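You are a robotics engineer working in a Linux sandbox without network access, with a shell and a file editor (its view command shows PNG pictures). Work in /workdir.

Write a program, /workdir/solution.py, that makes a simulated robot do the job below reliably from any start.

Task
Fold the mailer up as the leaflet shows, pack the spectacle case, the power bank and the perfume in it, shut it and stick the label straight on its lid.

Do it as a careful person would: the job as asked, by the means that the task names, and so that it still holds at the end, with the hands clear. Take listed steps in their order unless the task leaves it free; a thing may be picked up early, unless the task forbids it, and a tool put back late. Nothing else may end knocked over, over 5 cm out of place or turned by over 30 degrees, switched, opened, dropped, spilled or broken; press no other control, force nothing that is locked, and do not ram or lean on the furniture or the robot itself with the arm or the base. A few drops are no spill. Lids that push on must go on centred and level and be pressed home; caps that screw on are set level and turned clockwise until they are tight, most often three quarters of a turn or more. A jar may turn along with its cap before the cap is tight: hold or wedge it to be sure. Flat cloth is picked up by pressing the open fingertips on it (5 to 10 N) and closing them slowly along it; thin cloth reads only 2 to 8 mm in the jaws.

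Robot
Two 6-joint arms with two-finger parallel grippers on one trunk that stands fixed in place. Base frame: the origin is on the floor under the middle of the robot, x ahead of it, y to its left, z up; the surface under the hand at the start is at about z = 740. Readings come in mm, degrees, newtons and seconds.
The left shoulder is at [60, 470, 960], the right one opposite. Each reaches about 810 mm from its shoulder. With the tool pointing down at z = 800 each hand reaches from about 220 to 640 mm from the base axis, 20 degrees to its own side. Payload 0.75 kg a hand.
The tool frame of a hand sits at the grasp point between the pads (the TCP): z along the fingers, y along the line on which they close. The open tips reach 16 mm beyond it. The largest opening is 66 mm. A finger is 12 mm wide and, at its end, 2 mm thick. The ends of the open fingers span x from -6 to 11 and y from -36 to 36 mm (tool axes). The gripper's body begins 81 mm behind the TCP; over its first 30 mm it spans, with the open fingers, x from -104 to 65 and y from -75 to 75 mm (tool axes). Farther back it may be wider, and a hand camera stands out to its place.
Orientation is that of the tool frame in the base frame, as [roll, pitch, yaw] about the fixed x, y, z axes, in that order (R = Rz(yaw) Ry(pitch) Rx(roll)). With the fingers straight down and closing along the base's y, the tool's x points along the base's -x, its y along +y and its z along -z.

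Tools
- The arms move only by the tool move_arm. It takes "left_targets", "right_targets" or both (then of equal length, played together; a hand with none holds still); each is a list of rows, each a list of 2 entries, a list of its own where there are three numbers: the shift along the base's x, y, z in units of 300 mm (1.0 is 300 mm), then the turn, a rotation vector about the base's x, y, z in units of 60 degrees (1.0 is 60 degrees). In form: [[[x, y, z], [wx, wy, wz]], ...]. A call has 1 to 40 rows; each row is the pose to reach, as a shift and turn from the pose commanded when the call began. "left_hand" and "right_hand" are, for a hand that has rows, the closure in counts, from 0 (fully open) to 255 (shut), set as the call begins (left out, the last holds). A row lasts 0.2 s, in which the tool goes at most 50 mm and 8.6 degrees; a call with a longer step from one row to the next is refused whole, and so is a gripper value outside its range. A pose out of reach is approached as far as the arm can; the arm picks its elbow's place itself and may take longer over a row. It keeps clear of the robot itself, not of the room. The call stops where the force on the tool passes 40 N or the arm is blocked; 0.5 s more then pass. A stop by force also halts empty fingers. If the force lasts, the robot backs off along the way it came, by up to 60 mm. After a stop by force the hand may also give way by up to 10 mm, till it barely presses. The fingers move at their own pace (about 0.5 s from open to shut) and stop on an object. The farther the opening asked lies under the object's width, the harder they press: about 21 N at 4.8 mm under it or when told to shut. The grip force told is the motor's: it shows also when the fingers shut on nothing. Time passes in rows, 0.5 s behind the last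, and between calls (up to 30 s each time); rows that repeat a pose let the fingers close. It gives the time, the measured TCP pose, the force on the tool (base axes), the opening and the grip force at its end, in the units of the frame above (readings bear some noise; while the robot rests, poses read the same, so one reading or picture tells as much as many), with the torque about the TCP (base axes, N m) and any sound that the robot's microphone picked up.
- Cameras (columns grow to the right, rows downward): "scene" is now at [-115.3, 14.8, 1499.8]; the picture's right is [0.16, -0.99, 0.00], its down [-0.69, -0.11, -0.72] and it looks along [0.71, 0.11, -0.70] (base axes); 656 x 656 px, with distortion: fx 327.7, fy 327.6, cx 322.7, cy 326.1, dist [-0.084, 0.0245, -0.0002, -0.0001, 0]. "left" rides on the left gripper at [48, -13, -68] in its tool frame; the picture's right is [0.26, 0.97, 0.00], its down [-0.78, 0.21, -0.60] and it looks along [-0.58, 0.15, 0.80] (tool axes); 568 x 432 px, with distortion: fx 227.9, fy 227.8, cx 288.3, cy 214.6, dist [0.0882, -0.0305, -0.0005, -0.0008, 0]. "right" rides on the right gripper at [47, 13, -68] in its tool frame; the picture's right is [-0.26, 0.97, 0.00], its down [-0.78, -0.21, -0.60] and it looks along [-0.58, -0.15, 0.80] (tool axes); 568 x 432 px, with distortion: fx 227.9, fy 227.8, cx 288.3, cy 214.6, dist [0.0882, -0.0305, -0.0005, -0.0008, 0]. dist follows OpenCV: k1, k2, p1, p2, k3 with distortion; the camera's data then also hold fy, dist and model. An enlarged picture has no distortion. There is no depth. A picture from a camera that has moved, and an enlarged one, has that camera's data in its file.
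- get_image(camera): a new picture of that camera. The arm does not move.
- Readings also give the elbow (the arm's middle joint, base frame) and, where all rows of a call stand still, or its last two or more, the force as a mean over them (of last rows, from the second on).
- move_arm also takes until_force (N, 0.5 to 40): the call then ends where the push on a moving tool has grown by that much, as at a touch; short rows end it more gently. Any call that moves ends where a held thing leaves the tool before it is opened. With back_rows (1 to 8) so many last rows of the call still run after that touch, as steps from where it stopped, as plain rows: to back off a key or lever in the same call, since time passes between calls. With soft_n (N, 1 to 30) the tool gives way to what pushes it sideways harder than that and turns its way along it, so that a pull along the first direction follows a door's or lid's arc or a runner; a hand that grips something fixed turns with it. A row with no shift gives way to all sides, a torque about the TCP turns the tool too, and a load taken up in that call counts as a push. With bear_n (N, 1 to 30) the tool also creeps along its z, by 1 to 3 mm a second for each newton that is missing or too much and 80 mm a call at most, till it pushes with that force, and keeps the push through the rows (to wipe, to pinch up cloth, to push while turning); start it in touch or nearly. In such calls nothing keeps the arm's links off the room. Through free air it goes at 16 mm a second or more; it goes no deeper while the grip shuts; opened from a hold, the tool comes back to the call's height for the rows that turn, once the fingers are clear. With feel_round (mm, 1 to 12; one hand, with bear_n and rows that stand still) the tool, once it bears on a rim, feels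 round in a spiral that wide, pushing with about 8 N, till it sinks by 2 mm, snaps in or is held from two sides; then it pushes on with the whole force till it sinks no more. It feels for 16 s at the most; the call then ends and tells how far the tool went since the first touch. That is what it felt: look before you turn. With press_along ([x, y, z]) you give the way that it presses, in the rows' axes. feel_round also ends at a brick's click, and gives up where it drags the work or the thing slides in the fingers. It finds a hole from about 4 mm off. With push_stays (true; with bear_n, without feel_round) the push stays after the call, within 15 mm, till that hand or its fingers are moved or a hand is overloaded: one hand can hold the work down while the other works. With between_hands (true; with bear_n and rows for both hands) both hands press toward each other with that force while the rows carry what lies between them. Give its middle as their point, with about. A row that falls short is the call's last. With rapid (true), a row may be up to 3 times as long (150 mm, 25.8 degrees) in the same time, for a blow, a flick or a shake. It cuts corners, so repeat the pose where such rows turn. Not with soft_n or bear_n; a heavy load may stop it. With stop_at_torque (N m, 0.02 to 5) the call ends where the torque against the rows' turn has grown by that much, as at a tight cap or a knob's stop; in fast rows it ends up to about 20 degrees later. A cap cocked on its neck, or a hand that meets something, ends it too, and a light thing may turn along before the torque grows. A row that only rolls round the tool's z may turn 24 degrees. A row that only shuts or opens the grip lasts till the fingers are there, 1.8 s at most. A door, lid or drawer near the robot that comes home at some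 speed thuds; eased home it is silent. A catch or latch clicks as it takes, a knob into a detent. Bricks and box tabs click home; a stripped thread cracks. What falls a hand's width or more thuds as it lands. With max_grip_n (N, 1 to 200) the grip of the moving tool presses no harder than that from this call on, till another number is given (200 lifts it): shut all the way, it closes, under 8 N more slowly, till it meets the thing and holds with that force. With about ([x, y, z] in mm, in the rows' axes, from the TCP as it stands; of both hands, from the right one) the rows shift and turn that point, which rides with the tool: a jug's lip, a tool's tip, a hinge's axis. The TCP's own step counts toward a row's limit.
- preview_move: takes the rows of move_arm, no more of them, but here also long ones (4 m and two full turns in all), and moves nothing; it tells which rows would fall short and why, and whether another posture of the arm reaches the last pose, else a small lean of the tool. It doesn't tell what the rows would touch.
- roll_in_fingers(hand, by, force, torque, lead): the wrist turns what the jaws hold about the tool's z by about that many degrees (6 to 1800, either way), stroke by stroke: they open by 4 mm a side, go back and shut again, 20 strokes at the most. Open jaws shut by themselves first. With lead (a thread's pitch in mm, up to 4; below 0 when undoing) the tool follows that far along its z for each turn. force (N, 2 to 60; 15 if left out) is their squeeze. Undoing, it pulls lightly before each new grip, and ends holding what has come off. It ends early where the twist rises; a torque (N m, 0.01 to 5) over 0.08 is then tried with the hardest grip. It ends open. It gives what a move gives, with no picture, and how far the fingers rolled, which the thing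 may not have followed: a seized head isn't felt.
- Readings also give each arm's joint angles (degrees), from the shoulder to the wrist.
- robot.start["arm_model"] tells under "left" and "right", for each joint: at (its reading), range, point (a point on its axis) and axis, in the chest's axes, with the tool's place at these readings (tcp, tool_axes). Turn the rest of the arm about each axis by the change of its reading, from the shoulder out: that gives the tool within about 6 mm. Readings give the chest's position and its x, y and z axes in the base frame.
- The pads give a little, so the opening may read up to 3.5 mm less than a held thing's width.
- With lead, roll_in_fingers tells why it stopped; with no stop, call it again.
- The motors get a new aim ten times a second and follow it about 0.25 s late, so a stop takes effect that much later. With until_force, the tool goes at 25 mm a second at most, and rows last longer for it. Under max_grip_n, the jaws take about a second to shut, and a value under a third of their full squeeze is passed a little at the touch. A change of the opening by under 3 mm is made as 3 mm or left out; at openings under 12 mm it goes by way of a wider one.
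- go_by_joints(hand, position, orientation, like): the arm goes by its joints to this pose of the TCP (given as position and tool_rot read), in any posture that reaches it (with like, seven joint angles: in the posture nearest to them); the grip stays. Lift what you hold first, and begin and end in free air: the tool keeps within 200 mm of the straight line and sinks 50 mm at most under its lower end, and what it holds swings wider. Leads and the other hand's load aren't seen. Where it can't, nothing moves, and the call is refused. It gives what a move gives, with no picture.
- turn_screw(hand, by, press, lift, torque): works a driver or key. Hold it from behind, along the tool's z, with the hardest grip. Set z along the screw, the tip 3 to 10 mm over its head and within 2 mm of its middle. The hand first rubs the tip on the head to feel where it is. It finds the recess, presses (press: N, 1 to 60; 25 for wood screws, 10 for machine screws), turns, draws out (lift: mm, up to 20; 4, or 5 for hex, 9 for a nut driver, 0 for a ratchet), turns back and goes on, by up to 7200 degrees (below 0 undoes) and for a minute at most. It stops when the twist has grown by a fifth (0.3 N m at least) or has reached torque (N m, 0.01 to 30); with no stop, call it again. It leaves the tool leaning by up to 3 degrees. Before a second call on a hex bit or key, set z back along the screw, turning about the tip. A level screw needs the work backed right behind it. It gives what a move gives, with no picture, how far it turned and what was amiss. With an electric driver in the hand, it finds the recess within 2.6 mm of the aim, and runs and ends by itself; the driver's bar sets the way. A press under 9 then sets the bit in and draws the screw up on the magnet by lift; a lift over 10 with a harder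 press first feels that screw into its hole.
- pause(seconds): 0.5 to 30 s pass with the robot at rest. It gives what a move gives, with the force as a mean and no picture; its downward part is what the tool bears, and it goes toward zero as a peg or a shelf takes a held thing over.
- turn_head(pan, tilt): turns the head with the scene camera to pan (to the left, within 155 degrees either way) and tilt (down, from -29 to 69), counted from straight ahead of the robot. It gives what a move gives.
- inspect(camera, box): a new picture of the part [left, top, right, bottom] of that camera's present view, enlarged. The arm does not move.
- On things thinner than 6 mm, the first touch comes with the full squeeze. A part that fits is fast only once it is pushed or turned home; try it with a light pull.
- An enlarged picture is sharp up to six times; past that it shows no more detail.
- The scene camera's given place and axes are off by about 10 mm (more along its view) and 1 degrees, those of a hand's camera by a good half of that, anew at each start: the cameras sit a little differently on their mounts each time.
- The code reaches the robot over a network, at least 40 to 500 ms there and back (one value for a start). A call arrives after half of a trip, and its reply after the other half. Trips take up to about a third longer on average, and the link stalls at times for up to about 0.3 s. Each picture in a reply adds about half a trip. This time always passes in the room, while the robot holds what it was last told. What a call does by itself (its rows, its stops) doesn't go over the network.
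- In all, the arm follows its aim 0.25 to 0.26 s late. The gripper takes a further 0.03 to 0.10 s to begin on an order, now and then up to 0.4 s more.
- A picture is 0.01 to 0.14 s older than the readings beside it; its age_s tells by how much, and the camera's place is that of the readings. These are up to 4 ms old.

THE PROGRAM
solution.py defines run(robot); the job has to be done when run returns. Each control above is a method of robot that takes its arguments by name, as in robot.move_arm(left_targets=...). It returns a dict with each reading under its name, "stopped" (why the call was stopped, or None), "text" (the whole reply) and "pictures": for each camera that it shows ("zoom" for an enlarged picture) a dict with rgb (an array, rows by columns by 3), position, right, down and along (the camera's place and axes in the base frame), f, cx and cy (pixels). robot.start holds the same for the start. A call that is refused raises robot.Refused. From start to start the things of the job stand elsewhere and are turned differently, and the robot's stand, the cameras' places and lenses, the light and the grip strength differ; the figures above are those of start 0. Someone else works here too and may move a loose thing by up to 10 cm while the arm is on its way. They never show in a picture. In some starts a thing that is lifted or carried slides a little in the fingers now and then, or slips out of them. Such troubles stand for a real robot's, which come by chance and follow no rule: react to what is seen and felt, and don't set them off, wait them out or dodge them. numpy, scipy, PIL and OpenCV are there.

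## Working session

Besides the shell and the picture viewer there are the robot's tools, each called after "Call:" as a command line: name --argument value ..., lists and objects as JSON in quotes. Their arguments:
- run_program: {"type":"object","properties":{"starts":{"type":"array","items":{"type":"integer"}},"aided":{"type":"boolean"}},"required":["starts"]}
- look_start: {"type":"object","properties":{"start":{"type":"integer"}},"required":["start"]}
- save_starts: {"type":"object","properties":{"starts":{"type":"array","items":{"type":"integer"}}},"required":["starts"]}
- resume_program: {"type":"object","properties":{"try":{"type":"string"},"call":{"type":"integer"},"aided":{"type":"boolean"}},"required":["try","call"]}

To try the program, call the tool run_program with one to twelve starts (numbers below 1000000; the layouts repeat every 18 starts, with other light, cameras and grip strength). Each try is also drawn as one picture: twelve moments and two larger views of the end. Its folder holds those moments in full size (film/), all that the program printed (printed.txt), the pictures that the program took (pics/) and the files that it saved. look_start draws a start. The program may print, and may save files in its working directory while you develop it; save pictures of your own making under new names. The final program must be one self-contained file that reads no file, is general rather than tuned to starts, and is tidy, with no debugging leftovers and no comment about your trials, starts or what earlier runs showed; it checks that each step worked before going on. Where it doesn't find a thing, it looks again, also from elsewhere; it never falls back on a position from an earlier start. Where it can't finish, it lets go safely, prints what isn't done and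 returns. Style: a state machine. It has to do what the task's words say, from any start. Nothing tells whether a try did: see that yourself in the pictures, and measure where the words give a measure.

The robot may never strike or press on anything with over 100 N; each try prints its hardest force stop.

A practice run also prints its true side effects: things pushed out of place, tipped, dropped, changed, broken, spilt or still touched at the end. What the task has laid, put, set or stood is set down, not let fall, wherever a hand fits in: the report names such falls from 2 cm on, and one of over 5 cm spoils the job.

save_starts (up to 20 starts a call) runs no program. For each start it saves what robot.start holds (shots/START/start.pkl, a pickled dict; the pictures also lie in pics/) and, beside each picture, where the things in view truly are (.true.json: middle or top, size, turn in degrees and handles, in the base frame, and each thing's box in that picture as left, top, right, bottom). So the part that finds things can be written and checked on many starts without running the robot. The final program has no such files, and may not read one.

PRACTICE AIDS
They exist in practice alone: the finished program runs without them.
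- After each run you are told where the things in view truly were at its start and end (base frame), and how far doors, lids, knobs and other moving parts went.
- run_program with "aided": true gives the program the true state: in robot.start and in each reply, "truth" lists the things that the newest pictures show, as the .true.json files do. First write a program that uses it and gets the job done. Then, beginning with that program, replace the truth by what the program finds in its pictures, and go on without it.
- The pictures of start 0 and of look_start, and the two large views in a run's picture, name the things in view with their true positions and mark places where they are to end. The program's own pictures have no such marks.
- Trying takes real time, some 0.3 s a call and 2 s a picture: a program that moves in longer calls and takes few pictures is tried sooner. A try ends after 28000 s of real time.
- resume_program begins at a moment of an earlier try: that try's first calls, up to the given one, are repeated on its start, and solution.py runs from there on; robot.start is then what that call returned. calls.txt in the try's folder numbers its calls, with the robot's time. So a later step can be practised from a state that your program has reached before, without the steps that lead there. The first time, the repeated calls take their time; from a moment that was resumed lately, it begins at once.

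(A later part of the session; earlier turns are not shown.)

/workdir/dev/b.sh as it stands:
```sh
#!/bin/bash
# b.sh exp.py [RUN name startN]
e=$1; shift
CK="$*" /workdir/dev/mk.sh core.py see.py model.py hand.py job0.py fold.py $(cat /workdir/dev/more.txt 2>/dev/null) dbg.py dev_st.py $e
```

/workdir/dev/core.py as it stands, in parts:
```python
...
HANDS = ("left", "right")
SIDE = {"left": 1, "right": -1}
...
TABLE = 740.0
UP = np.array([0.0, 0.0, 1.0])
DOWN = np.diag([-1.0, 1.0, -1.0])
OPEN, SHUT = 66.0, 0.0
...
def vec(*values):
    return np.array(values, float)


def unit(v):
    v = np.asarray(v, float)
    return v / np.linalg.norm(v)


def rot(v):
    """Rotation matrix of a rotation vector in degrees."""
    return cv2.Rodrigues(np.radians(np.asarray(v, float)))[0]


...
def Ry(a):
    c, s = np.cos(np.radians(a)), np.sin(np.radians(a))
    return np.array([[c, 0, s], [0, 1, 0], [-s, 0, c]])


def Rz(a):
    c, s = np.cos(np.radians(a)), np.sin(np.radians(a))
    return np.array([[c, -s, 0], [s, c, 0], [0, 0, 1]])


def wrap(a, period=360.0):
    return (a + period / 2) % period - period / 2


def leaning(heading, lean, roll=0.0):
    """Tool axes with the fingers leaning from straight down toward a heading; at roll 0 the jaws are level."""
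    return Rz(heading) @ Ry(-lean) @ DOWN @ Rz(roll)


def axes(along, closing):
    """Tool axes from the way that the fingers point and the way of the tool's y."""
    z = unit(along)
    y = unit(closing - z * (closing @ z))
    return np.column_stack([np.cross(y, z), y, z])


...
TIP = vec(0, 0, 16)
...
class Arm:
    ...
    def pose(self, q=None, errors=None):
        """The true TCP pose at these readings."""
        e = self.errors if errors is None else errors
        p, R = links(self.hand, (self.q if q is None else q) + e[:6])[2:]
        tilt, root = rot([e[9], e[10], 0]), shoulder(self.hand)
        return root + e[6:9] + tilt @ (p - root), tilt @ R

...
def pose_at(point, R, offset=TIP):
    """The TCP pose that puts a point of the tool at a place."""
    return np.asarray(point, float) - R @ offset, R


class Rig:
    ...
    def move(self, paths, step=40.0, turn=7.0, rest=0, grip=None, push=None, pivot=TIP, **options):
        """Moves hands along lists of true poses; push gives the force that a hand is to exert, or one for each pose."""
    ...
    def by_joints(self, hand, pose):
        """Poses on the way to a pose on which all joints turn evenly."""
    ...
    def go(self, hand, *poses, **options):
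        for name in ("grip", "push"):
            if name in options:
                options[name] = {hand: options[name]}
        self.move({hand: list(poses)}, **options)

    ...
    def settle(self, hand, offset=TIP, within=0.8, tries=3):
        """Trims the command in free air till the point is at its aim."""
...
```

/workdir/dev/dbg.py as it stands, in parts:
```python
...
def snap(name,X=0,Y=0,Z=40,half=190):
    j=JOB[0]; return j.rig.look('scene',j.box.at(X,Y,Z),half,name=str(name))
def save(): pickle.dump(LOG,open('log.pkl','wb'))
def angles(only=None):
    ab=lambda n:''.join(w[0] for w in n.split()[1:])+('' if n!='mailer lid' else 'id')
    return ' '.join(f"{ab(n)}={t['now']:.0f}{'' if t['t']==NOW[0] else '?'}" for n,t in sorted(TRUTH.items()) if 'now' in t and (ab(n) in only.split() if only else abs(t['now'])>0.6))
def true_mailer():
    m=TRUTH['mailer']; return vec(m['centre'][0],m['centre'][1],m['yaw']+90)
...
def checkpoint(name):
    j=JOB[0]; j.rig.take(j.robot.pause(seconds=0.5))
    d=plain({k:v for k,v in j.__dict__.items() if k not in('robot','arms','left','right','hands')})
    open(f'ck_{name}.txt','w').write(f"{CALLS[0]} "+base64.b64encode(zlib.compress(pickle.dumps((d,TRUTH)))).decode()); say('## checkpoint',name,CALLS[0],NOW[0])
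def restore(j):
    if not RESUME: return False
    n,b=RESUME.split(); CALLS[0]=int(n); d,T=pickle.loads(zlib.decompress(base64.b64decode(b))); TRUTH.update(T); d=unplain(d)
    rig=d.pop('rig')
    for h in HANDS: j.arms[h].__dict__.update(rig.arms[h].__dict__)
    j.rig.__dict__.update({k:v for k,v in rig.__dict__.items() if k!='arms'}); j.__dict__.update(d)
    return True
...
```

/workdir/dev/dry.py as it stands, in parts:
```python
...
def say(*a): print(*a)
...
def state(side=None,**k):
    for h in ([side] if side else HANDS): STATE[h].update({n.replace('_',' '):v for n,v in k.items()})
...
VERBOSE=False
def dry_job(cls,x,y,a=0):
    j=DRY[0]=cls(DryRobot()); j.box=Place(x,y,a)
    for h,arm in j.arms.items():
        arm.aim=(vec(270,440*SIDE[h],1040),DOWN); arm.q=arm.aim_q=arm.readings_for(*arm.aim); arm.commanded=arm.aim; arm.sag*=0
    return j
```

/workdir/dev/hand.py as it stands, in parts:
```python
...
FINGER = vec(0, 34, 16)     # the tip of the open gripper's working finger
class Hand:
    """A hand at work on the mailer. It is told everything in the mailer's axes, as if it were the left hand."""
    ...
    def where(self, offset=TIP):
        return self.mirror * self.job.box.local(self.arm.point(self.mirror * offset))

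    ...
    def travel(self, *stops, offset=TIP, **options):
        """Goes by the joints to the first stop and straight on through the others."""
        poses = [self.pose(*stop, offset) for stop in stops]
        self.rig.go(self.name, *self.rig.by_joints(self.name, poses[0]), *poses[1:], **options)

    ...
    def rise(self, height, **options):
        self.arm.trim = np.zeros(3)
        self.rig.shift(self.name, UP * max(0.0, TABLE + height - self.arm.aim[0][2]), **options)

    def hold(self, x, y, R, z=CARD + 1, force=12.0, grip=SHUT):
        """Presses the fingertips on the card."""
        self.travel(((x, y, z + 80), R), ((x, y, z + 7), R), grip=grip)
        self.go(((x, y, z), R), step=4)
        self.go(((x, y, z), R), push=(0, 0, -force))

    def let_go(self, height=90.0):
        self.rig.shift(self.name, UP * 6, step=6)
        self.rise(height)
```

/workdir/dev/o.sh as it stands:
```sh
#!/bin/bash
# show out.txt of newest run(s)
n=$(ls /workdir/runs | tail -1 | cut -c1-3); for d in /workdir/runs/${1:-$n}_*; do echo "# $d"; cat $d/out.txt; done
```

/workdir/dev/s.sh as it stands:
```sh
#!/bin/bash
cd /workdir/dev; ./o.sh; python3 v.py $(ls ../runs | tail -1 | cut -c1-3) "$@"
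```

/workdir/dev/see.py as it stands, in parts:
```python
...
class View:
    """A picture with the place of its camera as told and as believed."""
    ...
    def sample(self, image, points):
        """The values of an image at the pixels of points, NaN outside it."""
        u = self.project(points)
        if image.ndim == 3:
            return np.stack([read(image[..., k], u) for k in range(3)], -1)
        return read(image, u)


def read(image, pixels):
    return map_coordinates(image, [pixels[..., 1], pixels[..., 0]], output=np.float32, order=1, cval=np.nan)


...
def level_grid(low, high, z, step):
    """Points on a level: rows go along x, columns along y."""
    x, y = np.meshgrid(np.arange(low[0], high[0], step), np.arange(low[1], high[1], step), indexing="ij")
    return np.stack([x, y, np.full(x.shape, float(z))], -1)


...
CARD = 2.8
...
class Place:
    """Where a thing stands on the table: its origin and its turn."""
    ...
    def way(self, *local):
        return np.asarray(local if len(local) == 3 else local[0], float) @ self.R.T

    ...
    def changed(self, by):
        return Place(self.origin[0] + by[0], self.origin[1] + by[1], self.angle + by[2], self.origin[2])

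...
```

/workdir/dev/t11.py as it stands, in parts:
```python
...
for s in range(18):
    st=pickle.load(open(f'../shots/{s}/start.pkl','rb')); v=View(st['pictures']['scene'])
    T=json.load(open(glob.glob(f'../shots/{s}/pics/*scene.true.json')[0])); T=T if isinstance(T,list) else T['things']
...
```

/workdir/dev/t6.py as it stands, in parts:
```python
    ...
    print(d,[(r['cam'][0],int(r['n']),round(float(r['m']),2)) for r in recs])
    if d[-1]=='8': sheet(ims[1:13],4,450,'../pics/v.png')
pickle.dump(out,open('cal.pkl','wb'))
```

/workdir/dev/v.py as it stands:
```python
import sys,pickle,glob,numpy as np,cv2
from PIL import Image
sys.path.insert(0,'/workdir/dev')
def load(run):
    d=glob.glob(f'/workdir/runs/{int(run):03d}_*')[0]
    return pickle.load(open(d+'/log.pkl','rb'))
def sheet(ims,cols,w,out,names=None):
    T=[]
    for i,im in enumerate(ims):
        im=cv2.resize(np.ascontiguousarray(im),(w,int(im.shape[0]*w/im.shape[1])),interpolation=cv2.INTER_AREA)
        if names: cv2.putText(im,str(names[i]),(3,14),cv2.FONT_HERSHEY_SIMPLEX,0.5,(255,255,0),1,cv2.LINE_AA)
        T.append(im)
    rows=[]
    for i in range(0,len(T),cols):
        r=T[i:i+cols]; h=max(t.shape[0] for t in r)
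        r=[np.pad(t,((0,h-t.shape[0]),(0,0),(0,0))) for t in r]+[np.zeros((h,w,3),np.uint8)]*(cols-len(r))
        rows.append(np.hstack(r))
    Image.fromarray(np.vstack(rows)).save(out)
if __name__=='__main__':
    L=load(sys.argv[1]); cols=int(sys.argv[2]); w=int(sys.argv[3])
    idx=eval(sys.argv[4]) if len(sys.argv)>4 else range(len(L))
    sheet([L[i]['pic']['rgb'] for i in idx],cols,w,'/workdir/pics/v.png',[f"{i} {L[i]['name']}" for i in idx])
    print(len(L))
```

View /workdir/pics/v.png

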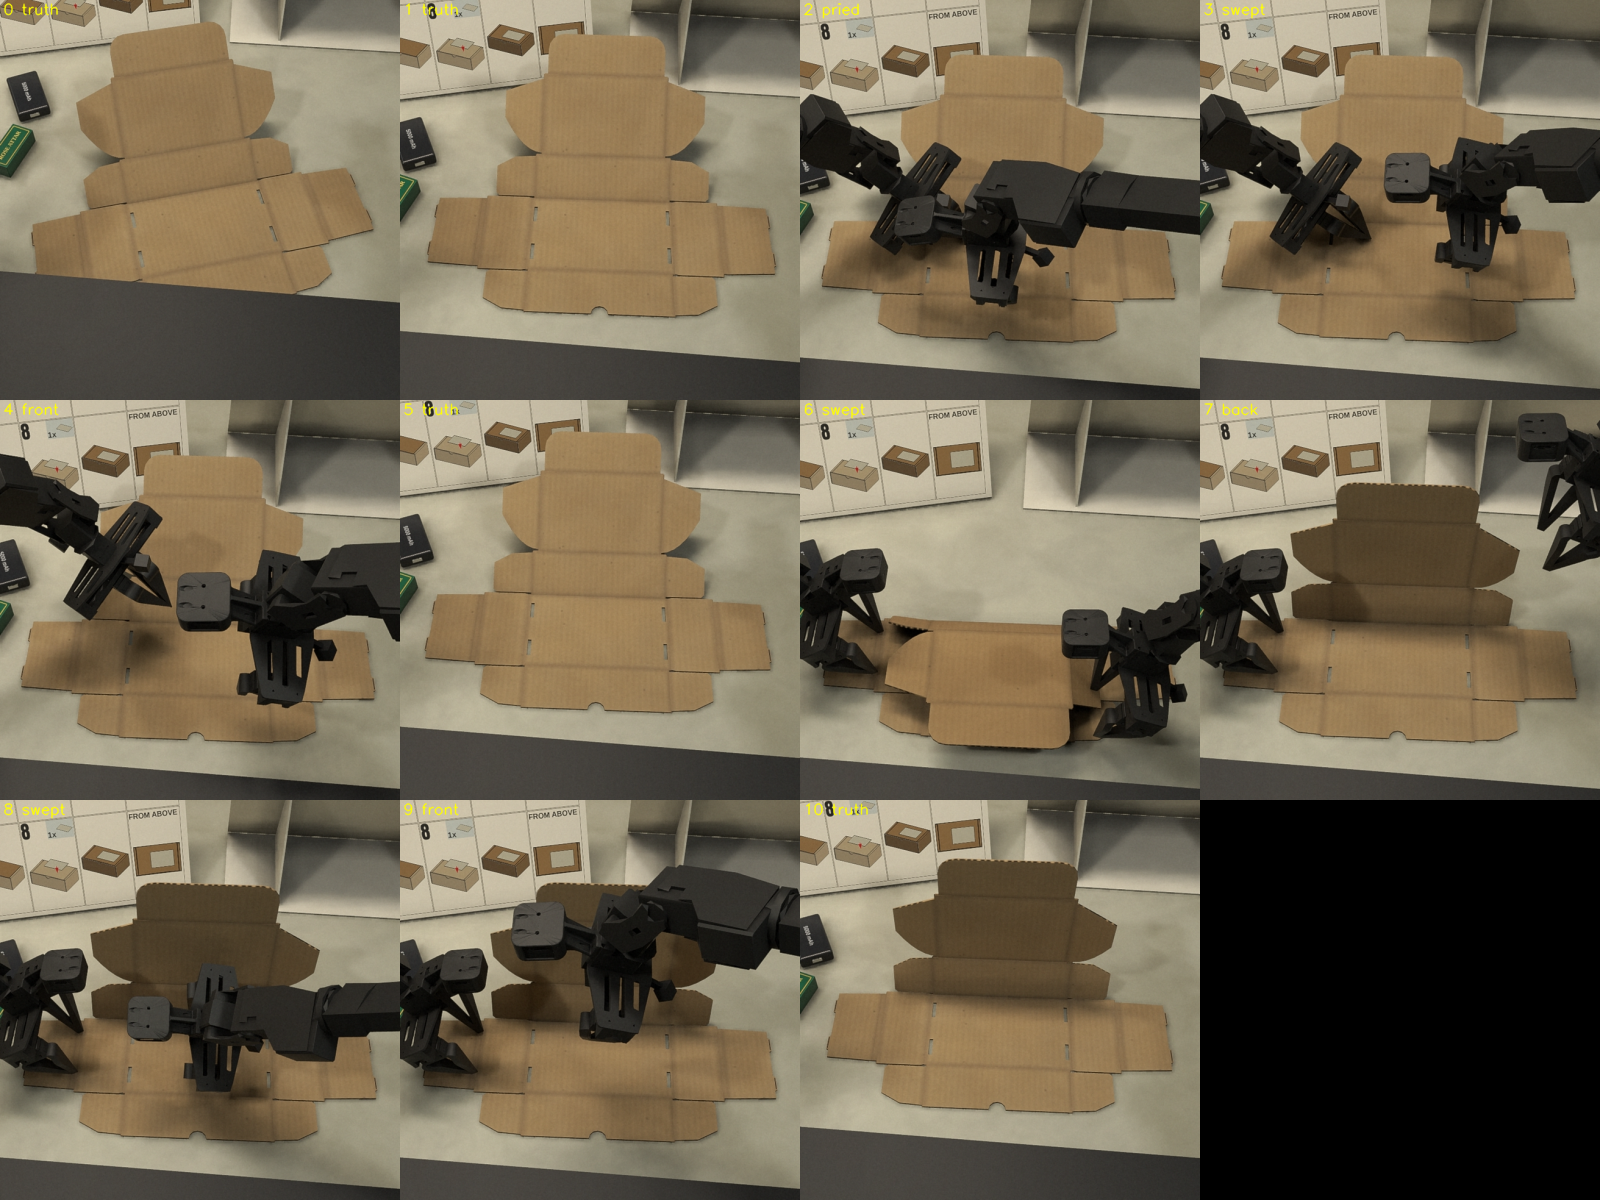

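```bash
cd /workdir/dev
cp fold.py fold_v1.py
cat > fold.py <<'E'


# ---------------------------------------------------------------- folding

def curve(table):
    """The function that joins the points of a table by straight lines."""
    return lambda x: np.interp(x, list(table), list(table.values()))


def arc(start, end, step=8.0):
    return np.linspace(start, end, int(abs(end - start) / step) + 2)


set_after = curve({8: 0, 20: 6, 56: 24, 104: 54, 166: 90})      # the angle that a crease keeps after a fold


class Crease:
    """A point on a crease, with the way out along the unfolded panel, that panel's inner normal and the crease's length."""

    def __init__(self, origin, out, length, up=UP):
        self.origin, self.out, self.length, self.up = vec(*origin), vec(*out), length, vec(*up)

    def turn(self, angle):
        return rot(np.cross(self.out, self.up) * angle)

    def point(self, angle, radius, behind=0.0):
        """A point of the folded panel, or this far behind its middle plane."""
        return self.origin + self.turn(angle) @ (self.out * radius - self.up * behind)

    def carry(self, angle, point):
        return self.origin + self.turn(angle) @ (point - self.origin)

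    def polar(self, point):
        """The angle and the radius at which a point lies."""
        out, up = (point - self.origin) @ self.out, (point - self.origin) @ self.up
        return vec(np.degrees(np.arctan2(up, out)), np.hypot(out, up))

    def force(self, angle, radius, inward=0.0):
        """The force that folds the panel on, together with one toward the crease."""
        return self.turn(angle) @ (self.up * self.length * (0.5 + angle / 140) / radius - self.out * inward)

    def fork(self, lean, side=1):
        """Tool axes for an open gripper whose working finger is the outer one; its tip leans toward the crease."""
        return self.turn(-lean) @ axes(-self.up, self.out * side)


def back(y):
    return Crease((59, y, CARD / 2), (1, 0, 0), 190)


def front(y):
    return Crease((-59, y, CARD / 2), (-1, 0, 0), 190)


def flank(x):
    return Crease((x, 98, CARD / 2), (0, 1, 0), 120)


INNER = FINGER * [1, -1, 1]     # the tip of the other finger


class Folder(Setup):
    """Folds the blank up."""

    def __init__(self, robot):
        super().__init__(robot)
        self.left, self.right = self.hands = [Hand(self, name) for name in HANDS]

    def drag(self, goal):
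        """Slides the mailer to a place with a hand on each side flap."""
        rig, start = self.rig, self.box
        R, spot = leaning(-60, 12), vec(40, 140, CARD + 2)

        def both(point, force=0.0, **options):
            rig.move({hand.name: [hand.pose(point, R)] for hand in self.hands},
                     push=dict.fromkeys(HANDS, -force * UP), **options)

        rig.move({hand.name: rig.by_joints(hand.name, hand.pose(spot + vec(0, 30, 90), R)) for hand in self.hands},
                 grip=dict.fromkeys(HANDS, SHUT))
        both(spot + UP * 6)
        both(spot, 6, step=4)
        by = vec(*(goal.origin - start.origin)[:2], goal.angle - start.angle)
        paths = {name: [] for name in HANDS}
        for share in np.linspace(0.25, 1, 4):
            self.box = start.changed(by * share)
            for hand in self.hands:
                paths[hand.name].append(hand.pose(spot, R))
        rig.move(paths, step=10, push={name: -7 * UP + 4 * unit(paths[name][-1][0] - self.arms[name].aim[0])
                                       for name in HANDS})
        both(spot, 4)
        both(spot + UP * 6, step=6)
        both(spot + vec(0, 50, 100))

    def clear(self, *hands):
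        """Takes hands out of the scene camera's way."""
        self.rig.move({hand.name: self.rig.by_joints(hand.name, pose_at(vec(self.box.origin[0] - 20, SIDE[hand.name] * 300, 900),
                                                                        Rz(SIDE[hand.name] * -90) @ Ry(-20) @ DOWN @ Rz(SIDE[hand.name] * -90)))
                       for hand in hands or self.hands})

    # The front wall

    PINCH_Y, PINCH_R, PINCH_SLANT = 50, 34, 28

    def wall_grip(self, angle=90.0, tipped=0.0):
        """The stop at which a hand pinches the front wall at this angle to the table, with the base tipped up so far."""
        crease = front(self.PINCH_Y)
        return (back(0).carry(-tipped, crease.point(angle - tipped, self.PINCH_R)),
                crease.turn(angle - 90) @ leaning(-90, self.PINCH_SLANT))

    def raise_front_wall(self, rest):
        """Tips the base up by pressing the back wall flat, and stands the front wall up in the other hand."""
        presser, hand, crease = self.right, self.left, back(60)
        R = leaning(-60, 25)
        presser.travel((crease.point(rest, 45) + UP * 70, R), (crease.point(rest, 45, -9), R), grip=SHUT)
        presser.go(*[(crease.point(t, 45, -2.5), R) for t in arc(rest, 0)], step=7)
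        presser.go((crease.point(0, 45, -2.5), R), push=-9 * UP)
        self.mark('tipped', presser)
        steep = rest + 28
        point, R = self.wall_grip(steep, rest - 11)
        hand.travel((point - R[:, 2] * 55, R), (point, R), grip=OPEN)
        hand.settle()
        self.mark('round', hand)
        self.rig.grip(hand.name, SHUT)
        self.mark('pinched', hand)
        presser.let_go(130)
        hand.go(*[self.wall_grip(steep + (90 - steep) * s, (rest - 11) * (1 - s)) for s in np.linspace(0, 1, 7)[1:]],
                step=8, push=-6 * UP)
        self.mark('stood', hand, fw=90)

    def crease_front_wall(self):
        hand, crease = self.left, front(self.PINCH_Y - 10)
        self.right.hold(0, 125, leaning(-90, 15), force=16, grip=OPEN)
        lean, slant = curve({90: 5, 150: 30}), curve({90: self.PINCH_SLANT, 130: 15})

        def stop(t):
            return crease.point(t, 46, 2.5), crease.turn(-lean(t)) @ leaning(-90, slant(t))

        hand.go(stop(90), offset=INNER, grip=OPEN, step=12)
        hand.go(*map(stop, arc(90, 172)), offset=INNER, step=8, rest=1, push=[crease.force(t, 46) for t in arc(90, 172)])
        self.mark('over', hand, INNER)
        hand.go(*map(stop, arc(172, 80, 16)), offset=INNER, step=14)
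        hand.go(self.wall_grip())
        self.mark('released', hand)
        self.pinch(hand)
        self.right.let_go(130)

    def pinch(self, hand):
        self.rig.grip(hand.name, SHUT)
        hand.go(self.wall_grip(), push=-10 * UP)

    def take_front_wall(self, hand):
        point, R = self.wall_grip()
        hand.travel((point - R[:, 2] * 60, R), (point, R), grip=30)
        hand.settle()
        self.pinch(hand)

    def leave_front_wall(self, hand):
        point, R = self.wall_grip()
        hand.go((point, R), grip=30, rest=1)
        hand.go((point - R[:, 2] * 70, R))

    # The ears

    def fold_front_ear(self, hand):
        """Leads the ear round with the inner finger and squeezes it against the wall."""
        crease, R = Crease((-59, 95, 30), (0, 1, 0), 57, up=(1, 0, 0)), leaning(-90, 18)
        start = crease.point(-35, 42)
        hand.travel((start + UP * 70, R), (start, R), offset=FINGER, grip=OPEN)
        hand.go(*[(crease.point(t, 37), R) for t in arc(-30, 140, 16)], offset=FINGER, step=12)
        self.mark('led', hand, FINGER)
        hand.go(((-56, 64, 30), R), grip=12, rest=2, step=8)
        self.mark('squeezed', hand)
        hand.go(*[(crease.point(t, 37), R) for t in arc(140, 60, 20)], (crease.point(60, 37) + UP * 70, R), offset=FINGER,
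                grip=OPEN, step=16)
        self.mark('ear', hand, **{hand.name[0] + 'fe': 90})

    def fold_back_ear(self, hand, rest):
        """Sweeps the ear up and over with the outer finger, following the wall as it gives."""
        wall, radius = curve({0: rest, 40: rest + 5, 90: rest, 170: rest - 8}), curve({0: 47, 40: 42, 90: 36, 170: 38})

        def crease(t):
            return Crease(back(95).point(wall(t), 30), (0, 1, 0), 57, up=back(0).turn(wall(t)) @ UP)

        def stop(t, by=(0, 0, 0)):
            return crease(t).point(t, radius(t), 4) + by, Ry(-12) @ flank(0).fork(curve({0: 22, 90: 10, 170: 18})(t))

        hand.travel(stop(0, (0, 20, 80)), stop(0, (0, 20, -2)), offset=FINGER, grip=OPEN)
        hand.go(stop(0, (0, 0, -2)), offset=FINGER, step=10)
        self.mark('under', hand, FINGER)
        hand.go(*map(stop, arc(0, 174, 12)), offset=FINGER, step=9, rest=1, push=[crease(t).force(t, 40) for t in arc(0, 174, 12)])
        self.mark('over', hand, FINGER)
        hand.go(*map(stop, arc(174, 70, 20)), stop(70, (0, 10, 70)), offset=FINGER, step=16)
        self.mark('ear', hand, **{hand.name[0] + 'be': 90})
E
cat > dev_st.py <<'E'
def st(tag,h,off=TIP,names=None,at=(20,0,50,230)):
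    j=JOB[0]; snap(tag,*at); say(tag,h.name[0],h.where(off),'F',h.mirror*(j.box.R.T@h.arm.force),'g',h.arm.gap,angles(names),true_mailer(),'t',TRUTH['mailer']['tilt'])
def cam(tag,h,off=TIP,box=(150,60,450,290),names=None):
    j=JOB[0]; r=j.robot.inspect(camera=h.name,box=list(box)); LOG.append(dict(name=str(tag),pic=r['pictures']['zoom']))
def true_place():
    T=TRUTH; m=T['mailer']; c=np.array(m['centre'][:2]); a=m['yaw']+90; d=[]
    for n,(X,Y) in {'mailer left outer wall':(0,98),'mailer right outer wall':(0,-98),'mailer front wall':(-59,0),'mailer back wall':(59,0)}.items():
        if n in T and T[n]['t']==m['t']: p=np.array(T[n]['pivot'][:2])-c; d.append(wrap(np.degrees(np.arctan2(p[1],p[0])-np.arctan2(Y,X))-a))
    return vec(*c,a+np.clip(np.mean(d),-.5,.5) if d else a)
def truth_box(j):
    snap('truth',20,0,40,260); t=true_place()
    if not hasattr(j,'bias'): j.bias=vec(*j.box.origin[:2],j.box.angle)-t
    j.box=Place(*(t+j.bias)); say('box',t+j.bias,angles())
def now(name,default=0): return TRUTH['mailer '+name]['now']
SKIP=set()
def _mark(j,tag,h,off=TIP,**k):
    if tag not in SKIP: st(tag,h,off)
Folder.mark=_mark
E
cat > d3.py <<'E'
import sys
exec(''.join(open(f).read() for f in ['core.py','see.py','model.py','hand.py','job0.py','fold.py']+open('more.txt').read().split()+['dry.py']))
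NAMES=dict(bw='back',fw='front',fe='front_ear',be='back_ear',ow='outer',wt='top',iw='inner',lid='lid',lw='wing',tf='tuck')
def mark(s,tag,h,off=None,**k):
    print('--',tag)
    for n,v in k.items():
        if n in NAMES: state(**{NAMES[n]:v})
        else: state(dict(l='left',r='right')[n[0]],**{NAMES[n[1:]]:v})
JOB=[None]; SKIP=set(); guarded=lambda f:f; restore=truth_box=checkpoint=angles=snap=st=cam=true_mailer=lambda *a,**k:None
now=lambda n,default=0:default
X0=eval(sys.argv[2])
import re
src=re.sub(r'(\w+)\(robot\); rig',r'dry_job(\1,*X0); rig',open(sys.argv[1]).read())
exec(sys.argv[3] if len(sys.argv)>3 and '(' in sys.argv[3] else ''); VERBOSE=sys.argv[-1]=='v'
exec(src); Folder.mark=mark; run(None); print('rows',DRY[0].robot.rows,'calls',DRY[0].robot.calls)
E
touch more.txt
cat > e22.py <<'E'
@guarded
def run(robot):
    j=JOB[0]=Folder(robot); rig=j.rig; restore(j); L,R=j.hands
    j.raise_front_wall(now('back wall',30)); checkpoint('f')
    j.crease_front_wall(); checkpoint('g')
    j.fold_front_ear(R); j.fold_back_ear(R,now('back wall',30)); checkpoint('h')
    j.take_front_wall(R); j.leave_front_wall(L)
    j.fold_front_ear(L); j.fold_back_ear(L,now('back wall',30)); checkpoint('i')
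E
python3 d3.py e22.py 390,5,3 "state(back=30)"
```

```text
raise_front_wall:841 r n=5 [104. -60.   4.] [ 41.  51.  72.  16.  35. -34.] r.back/finger=-3 r.lid/finger=-2 r.back ear/finger=1
raise_front_wall:842 r n=3 [104. -60.   4.] [ 41.  51.  72.  16.  35. -34.] r.back/finger=-3 r.lid/finger=-2 r.back ear/finger=1
-- tipped
-- round
-- pinched
let_go:656 r n=3 [104. -60.  10.] [ 41.  50.  72.  16.  35. -34.] r.back/finger=-3 r.lid/finger=-1
raise_front_wall:852 l n=7 [-59.  50.  35.] [ 50.  31. 106.  41.  26. -71.]  Q5=7
-- stood
hold:652 r n=2 [   0. -125.    4.] [ 41.  38.  95.  19.  39. -66.] r.front ear/finger=1
hold:653 r n=6 [   0. -125.    4.] [ 41.  38.  95.  19.  39. -66.] r.front ear/finger=1
crease_front_wall:865 l n=14 [16. 40. 27.] [ 58.  38.  97. -48.  23.   8.] other=21 l.front/finger=-7
-- over
crease_front_wall:867 l n=11 [-36.  40.  49.] [ 50.  31. 102.  32.  24. -65.] other=21 l.front/finger=-6
-- released
let_go:656 r n=6 [   0. -125.   10.] [ 41.  37.  95.  19.  39. -66.] r.front ear/finger=1
fold_front_ear:895 r n=12 [-69. -67.  30.] [ 52.  33. 100.  21.  35. -57.] other=10 r.front ear/finger=2
-- led
fold_front_ear:897 r n=4 [-56. -64.  30.] [ 51.  34.  97.  20.  37. -58.] other=7
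-- squeezed
fold_front_ear:899 r n=11 [ -61. -113.  100.] [ 46.  20. 105.  19.  43. -59.] other=10
-- ear
-- under
-- over
-- ear
take_front_wall:879 r n=22 [-59. -50.  35.] [ 49.  33. 102.  40.  30. -77.] other=11
pinch:874 r n=3 [-59. -50.  35.] [ 49.  33. 102.  40.  30. -77.] other=11
pinch:875 r n=4 [-59. -50.  35.] [ 49.  33. 102.  40.  30. -77.] other=11
leave_front_wall:885 l n=5 [-59.  50.  35.] [ 50.  31. 106.  41.  26. -71.] other=11
fold_front_ear:894 l n=4 [-117.  129.   30.] [ 54.  21. 122.  26.  23. -56.] platform=5
fold_front_ear:895 l n=12 [-69.  67.  30.] [ 53.  31. 103.  19.  32. -49.] platform=6 other=10 l.front ear/finger=2
-- led
fold_front_ear:897 l n=4 [-56.  64.  30.] [ 52.  33. 101.  19.  33. -50.] other=7
-- squeezed
fold_front_ear:899 l n=11 [-61. 113. 100.] [ 48.  18. 109.  18.  40. -51.] other=10
-- ear
-- under
-- over
-- ear
rows 327 calls 40
```

```bash
cd /workdir/dev; cat > t14.py <<'E'
import pickle,json,sys
exec(open('core.py').read()+open('see.py').read())
from PIL import Image
T=[]
for s in range(18):
    st=pickle.load(open(f'../shots/{s}/start.pkl','rb')); v=View(st['pictures']['scene'])
    g=level_grid((150,-560),(860,700),TABLE,2.4)
    im=np.nan_to_num(v.sample(v.rgb.astype(np.float32),g)).astype(np.uint8)[::-1,::-1].copy()
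    H,W=im.shape[:2]
    for x in (600,700): cv2.line(im,(0,int(H-(x-150)/2.4)),(W,int(H-(x-150)/2.4)),(255,0,0),1)
    for y in (-226,0,226): cv2.line(im,(int(W-(y+560)/2.4),0),(int(W-(y+560)/2.4),H),(0,0,255),1)
    cv2.putText(im,str(s),(3,20),cv2.FONT_HERSHEY_SIMPLEX,0.7,(255,255,0),2)
    T.append(im)
Image.fromarray(np.vstack([np.hstack(T[i:i+3]) for i in range(0,18,3)])).save('../pics/v.png')
E
python3 t14.py
```

```text
(no output)
```

View /workdir/pics/v.png

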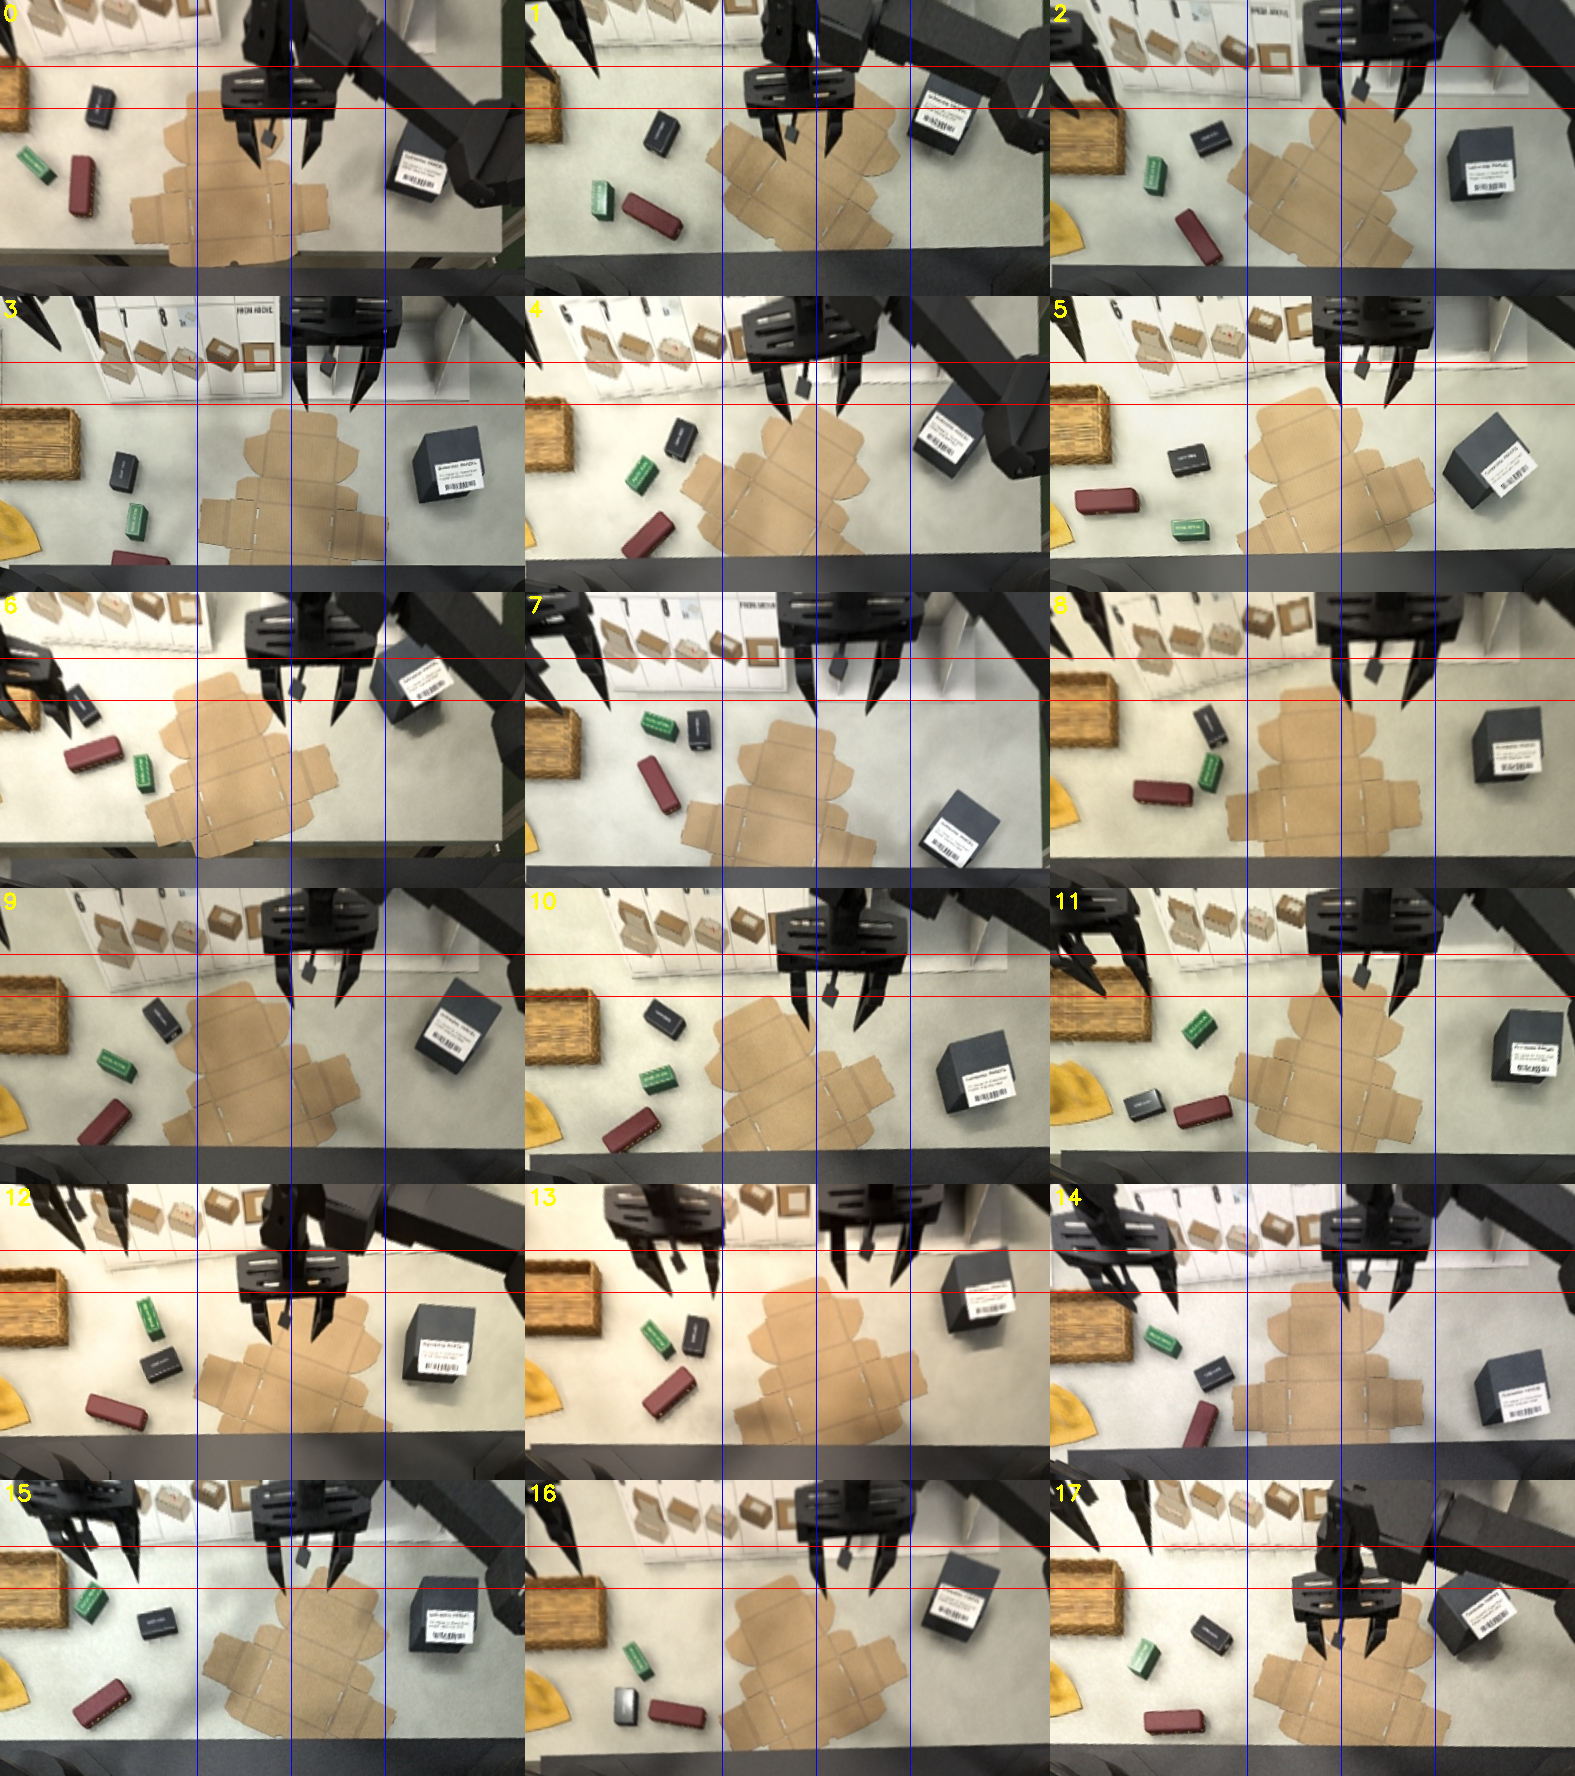

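```bash
cd /workdir/dev; cat > e23.py <<'E'
def pry(self, hand, crease, radius, pinch, angle, side=1):
    normal, finger = crease.out, FINGER * [1, side, 1]
    def stop(t, out=1.5, up=0.0):
        return crease.point(t, radius+out) + UP * (level - CARD / 2 + up), crease.fork(15 - 0.2 * t, side)
    def push(t):
        return (crease.turn(t)@(UP*3.2 - normal * pinch)) * [1, 1, min(1, 0.3 + t / 8)]
    def m(tag):
        cam(tag,hand,box=(150,80,330,220)); say(tag,hand.where(finger),hand.mirror*(self.box.R.T@hand.arm.force),angles('fw'),true_mailer())
    level = 1.0
    hand.travel(stop(0, 6, 70), stop(0, 6, 8), offset=finger, grip=OPEN)
    hand.settle(finger); m('over')
    hand.go(stop(0, 6), offset=finger, push=-4 * UP, step=4)
    level = hand.where(finger)[2]; m('land')
    hand.go(stop(0), offset=finger, push=-pinch/2 * normal - 5.5 * UP, step=3, braced=0.7); m('in1')
    hand.go(stop(0), offset=finger, push=-pinch * normal - 7 * UP, step=3, braced=0.7); m('in2')
    for t in (0,2,5,10,15,20):
        hand.go(stop(t), offset=finger, step=9, braced=0.7, push=push(t)); m(t)
@guarded
def run(robot):
    j=JOB[0]=Folder(robot); rig=j.rig; restore(j); L,R=j.hands
    L.hold(35, 40, leaning(-90, 40, -135), force=18); say('holder',L.where(),L.arm.force)
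    pry(j,R,front(-25),62.5,12,24,-1)
E
./b.sh e23.py 030 c start8
```

```text
resume 030_start8 call 104
```

Call:
resume_program --try "030_start8" --call 104 --aided true

```text
start 8: the program ran to its end; ended at 218 s after 26 calls; force stops 0; side effects: lp box is still touched; lp box front is still touched; picture: runs/031_start8/film.png
truly, at the start (base frame, mm): mailer middle [331.0, 29.0, 741.0], turned -85.0 degrees; spectacle case middle [365.0, 404.0, 753.0], turned -94.0 degrees; mailer inside top [335.0, 29.0, 743.0], turned -85.0 degrees; power bank middle [522.0, 293.0, 750.0], turned -154.0 degrees; perfume middle [411.0, 292.0, 753.0], turned -17.0 degrees; label middle [397.0, -391.0, 815.0], turned -86.0 degrees; mailer left inner wall middle [315.0, 227.0, 741.0], turned to 0.0 degrees (shut 90.0, open 0.0); mailer right front ear middle [251.0, -99.0, 741.0], turned to -0.0 degrees (shut 90.0, open 0.0); mailer right outer wall middle [341.0, -101.0, 741.0], turned to -0.0 degrees (shut 90.0, open 0.0); mailer left wall top middle [318.0, 193.0, 741.0], turned to 0.0 degrees (shut 90.0, open 0.0); mailer front wall middle [241.0, 21.0, 741.0], turned to 0.0 degrees (shut 90.0, open 0.0); mailer left back ear middle [410.0, 156.0, 741.0], turned to 0.0 degrees (shut 90.0, open 0.0); mailer right wall top middle [343.0, -136.0, 741.0], turned to 0.0 degrees (shut 90.0, open 0.0); mailer left lid wing middle [501.0, 153.0, 741.0], turned to 0.0 degrees (shut 90.0, open 0.0); mailer right inner wall middle [346.0, -170.0, 741.0], turned to 0.0 degrees (shut 90.0, open 0.0); mailer left outer wall middle [320.0, 158.0, 741.0], turned to -0.0 degrees (shut 90.0, open 0.0)
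truly, at the end (base frame, mm): mailer middle [387.0, 3.0, 741.0], turned -87.0 degrees; spectacle case middle [365.0, 404.0, 753.0], turned -94.0 degrees; mailer inside top [391.0, 3.0, 743.0], turned -87.0 degrees; power bank middle [522.0, 293.0, 750.0], turned -154.0 degrees; perfume middle [411.0, 292.0, 753.0], turned -17.0 degrees; label middle [397.0, -391.0, 815.0], turned -86.0 degrees; mailer front wall middle [299.0, -1.0, 751.0], turned to 18.4 degrees (shut 90.0, open 0.0); mailer back wall middle [473.0, 7.0, 758.0], turned to 30.5 degrees (shut 90.0, open 0.0); mailer left back ear middle [467.0, 128.0, 757.0], turned to 0.0 degrees (shut 90.0, open 0.0); mailer left outer wall middle [381.0, 133.0, 742.0], turned to 0.0 degrees (shut 90.0, open 0.0); mailer left front ear middle [294.0, 120.0, 751.0], turned to 0.0 degrees (shut 90.0, open 0.0); mailer left wall top middle [380.0, 168.0, 742.0], turned to 0.4 degrees (shut 90.0, open 0.0); mailer right front ear middle [305.0, -122.0, 751.0], turned to 0.0 degrees (shut 90.0, open 0.0); mailer lid middle [547.0, 10.0, 806.0], turned to 4.2 degrees (shut 90.0, open 0.0); mailer left lid wing middle [543.0, 120.0, 807.0], turned to 1.3 degrees (shut 90.0, open 0.0); mailer left inner wall middle [378.0, 202.0, 742.0], turned to -0.0 degrees (shut 90.0, open 0.0)
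truly, parts that move: mailer left inner wall turns from 90 (shut) to 0 (open) degrees: 0 at the start, 0 to 0 on the way, -0 at the end; mailer right front ear turns from 90 (shut) to 0 (open) degrees: -0 at the start, -0 to -0 on the way, 0 at the end; mailer right outer wall turns from 90 (shut) to 0 (open) degrees: -0 at the start, -0 to 0.1 on the way, -0 at the end; mailer left wall top turns from 90 (shut) to 0 (open) degrees: 0 at the start, 0 to 0.4 on the way, 0.4 at the end; mailer front wall turns from 90 (shut) to 0 (open) degrees: 0 at the start, 0 to 18.4 on the way, 18.4 at the end; mailer left back ear turns from 90 (shut) to 0 (open) degrees: 0 at the start, 0 to 0 on the way, 0 at the end; mailer right wall top turns from 90 (shut) to 0 (open) degrees: 0 at the start, 0 to 0.3 on the way, 0.3 at the end; mailer left lid wing turns from 90 (shut) to 0 (open) degrees: 0 at the start, 0 to 1.4 on the way, 1.3 at the end
```

```bash
cd /workdir/dev; ./s.sh 4 380
```

```text
# /workdir/runs/031_start8
holder [35.5 39.9  5.4] [ 3.8 -3.9 21.9]
over [-127.4  -24.6    8.5] [-1.6  3.9 -0.3] fw=0 [387.   3.   3.]
land [-128.6  -24.1   -0. ] [-0.7  2.9  6. ] fw=0 [387.   3.   3.]
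in1 [-122.7  -23.4    0.1] [-7.7  5.7  5.1] fw=0 [387.   3.   3.]
in2 [-122.3  -23.8   -0.1] [-13.9   6.    7.2] fw=0 [387.   3.   3.]
0 [-122.2  -23.8    0.6] [-14.3   5.2  -2.4] fw=1 [387.   3.   3.]
2 [-122.6  -24.     1.4] [-9.5  0.9 -4.5] fw=2 [387.   3.   2.]
5 [-122.4  -24.     3.2] [-11.5   2.   -4.7] fw=4 [387.   3.   2.]
10 [-122.1  -24.2    7.8] [-10.9   0.   -4.8] fw=8 [387.   3.   2.]
15 [-121.2  -24.    13.2] [-11.   -1.2  -5.2] fw=13 [387.   3.   2.]
20 [-119.7  -24.    18.9] [-10.7   0.5  -3.7] fw=18 [387.   3.   3.]
real 40 robot 217.6 calls 130
10
```

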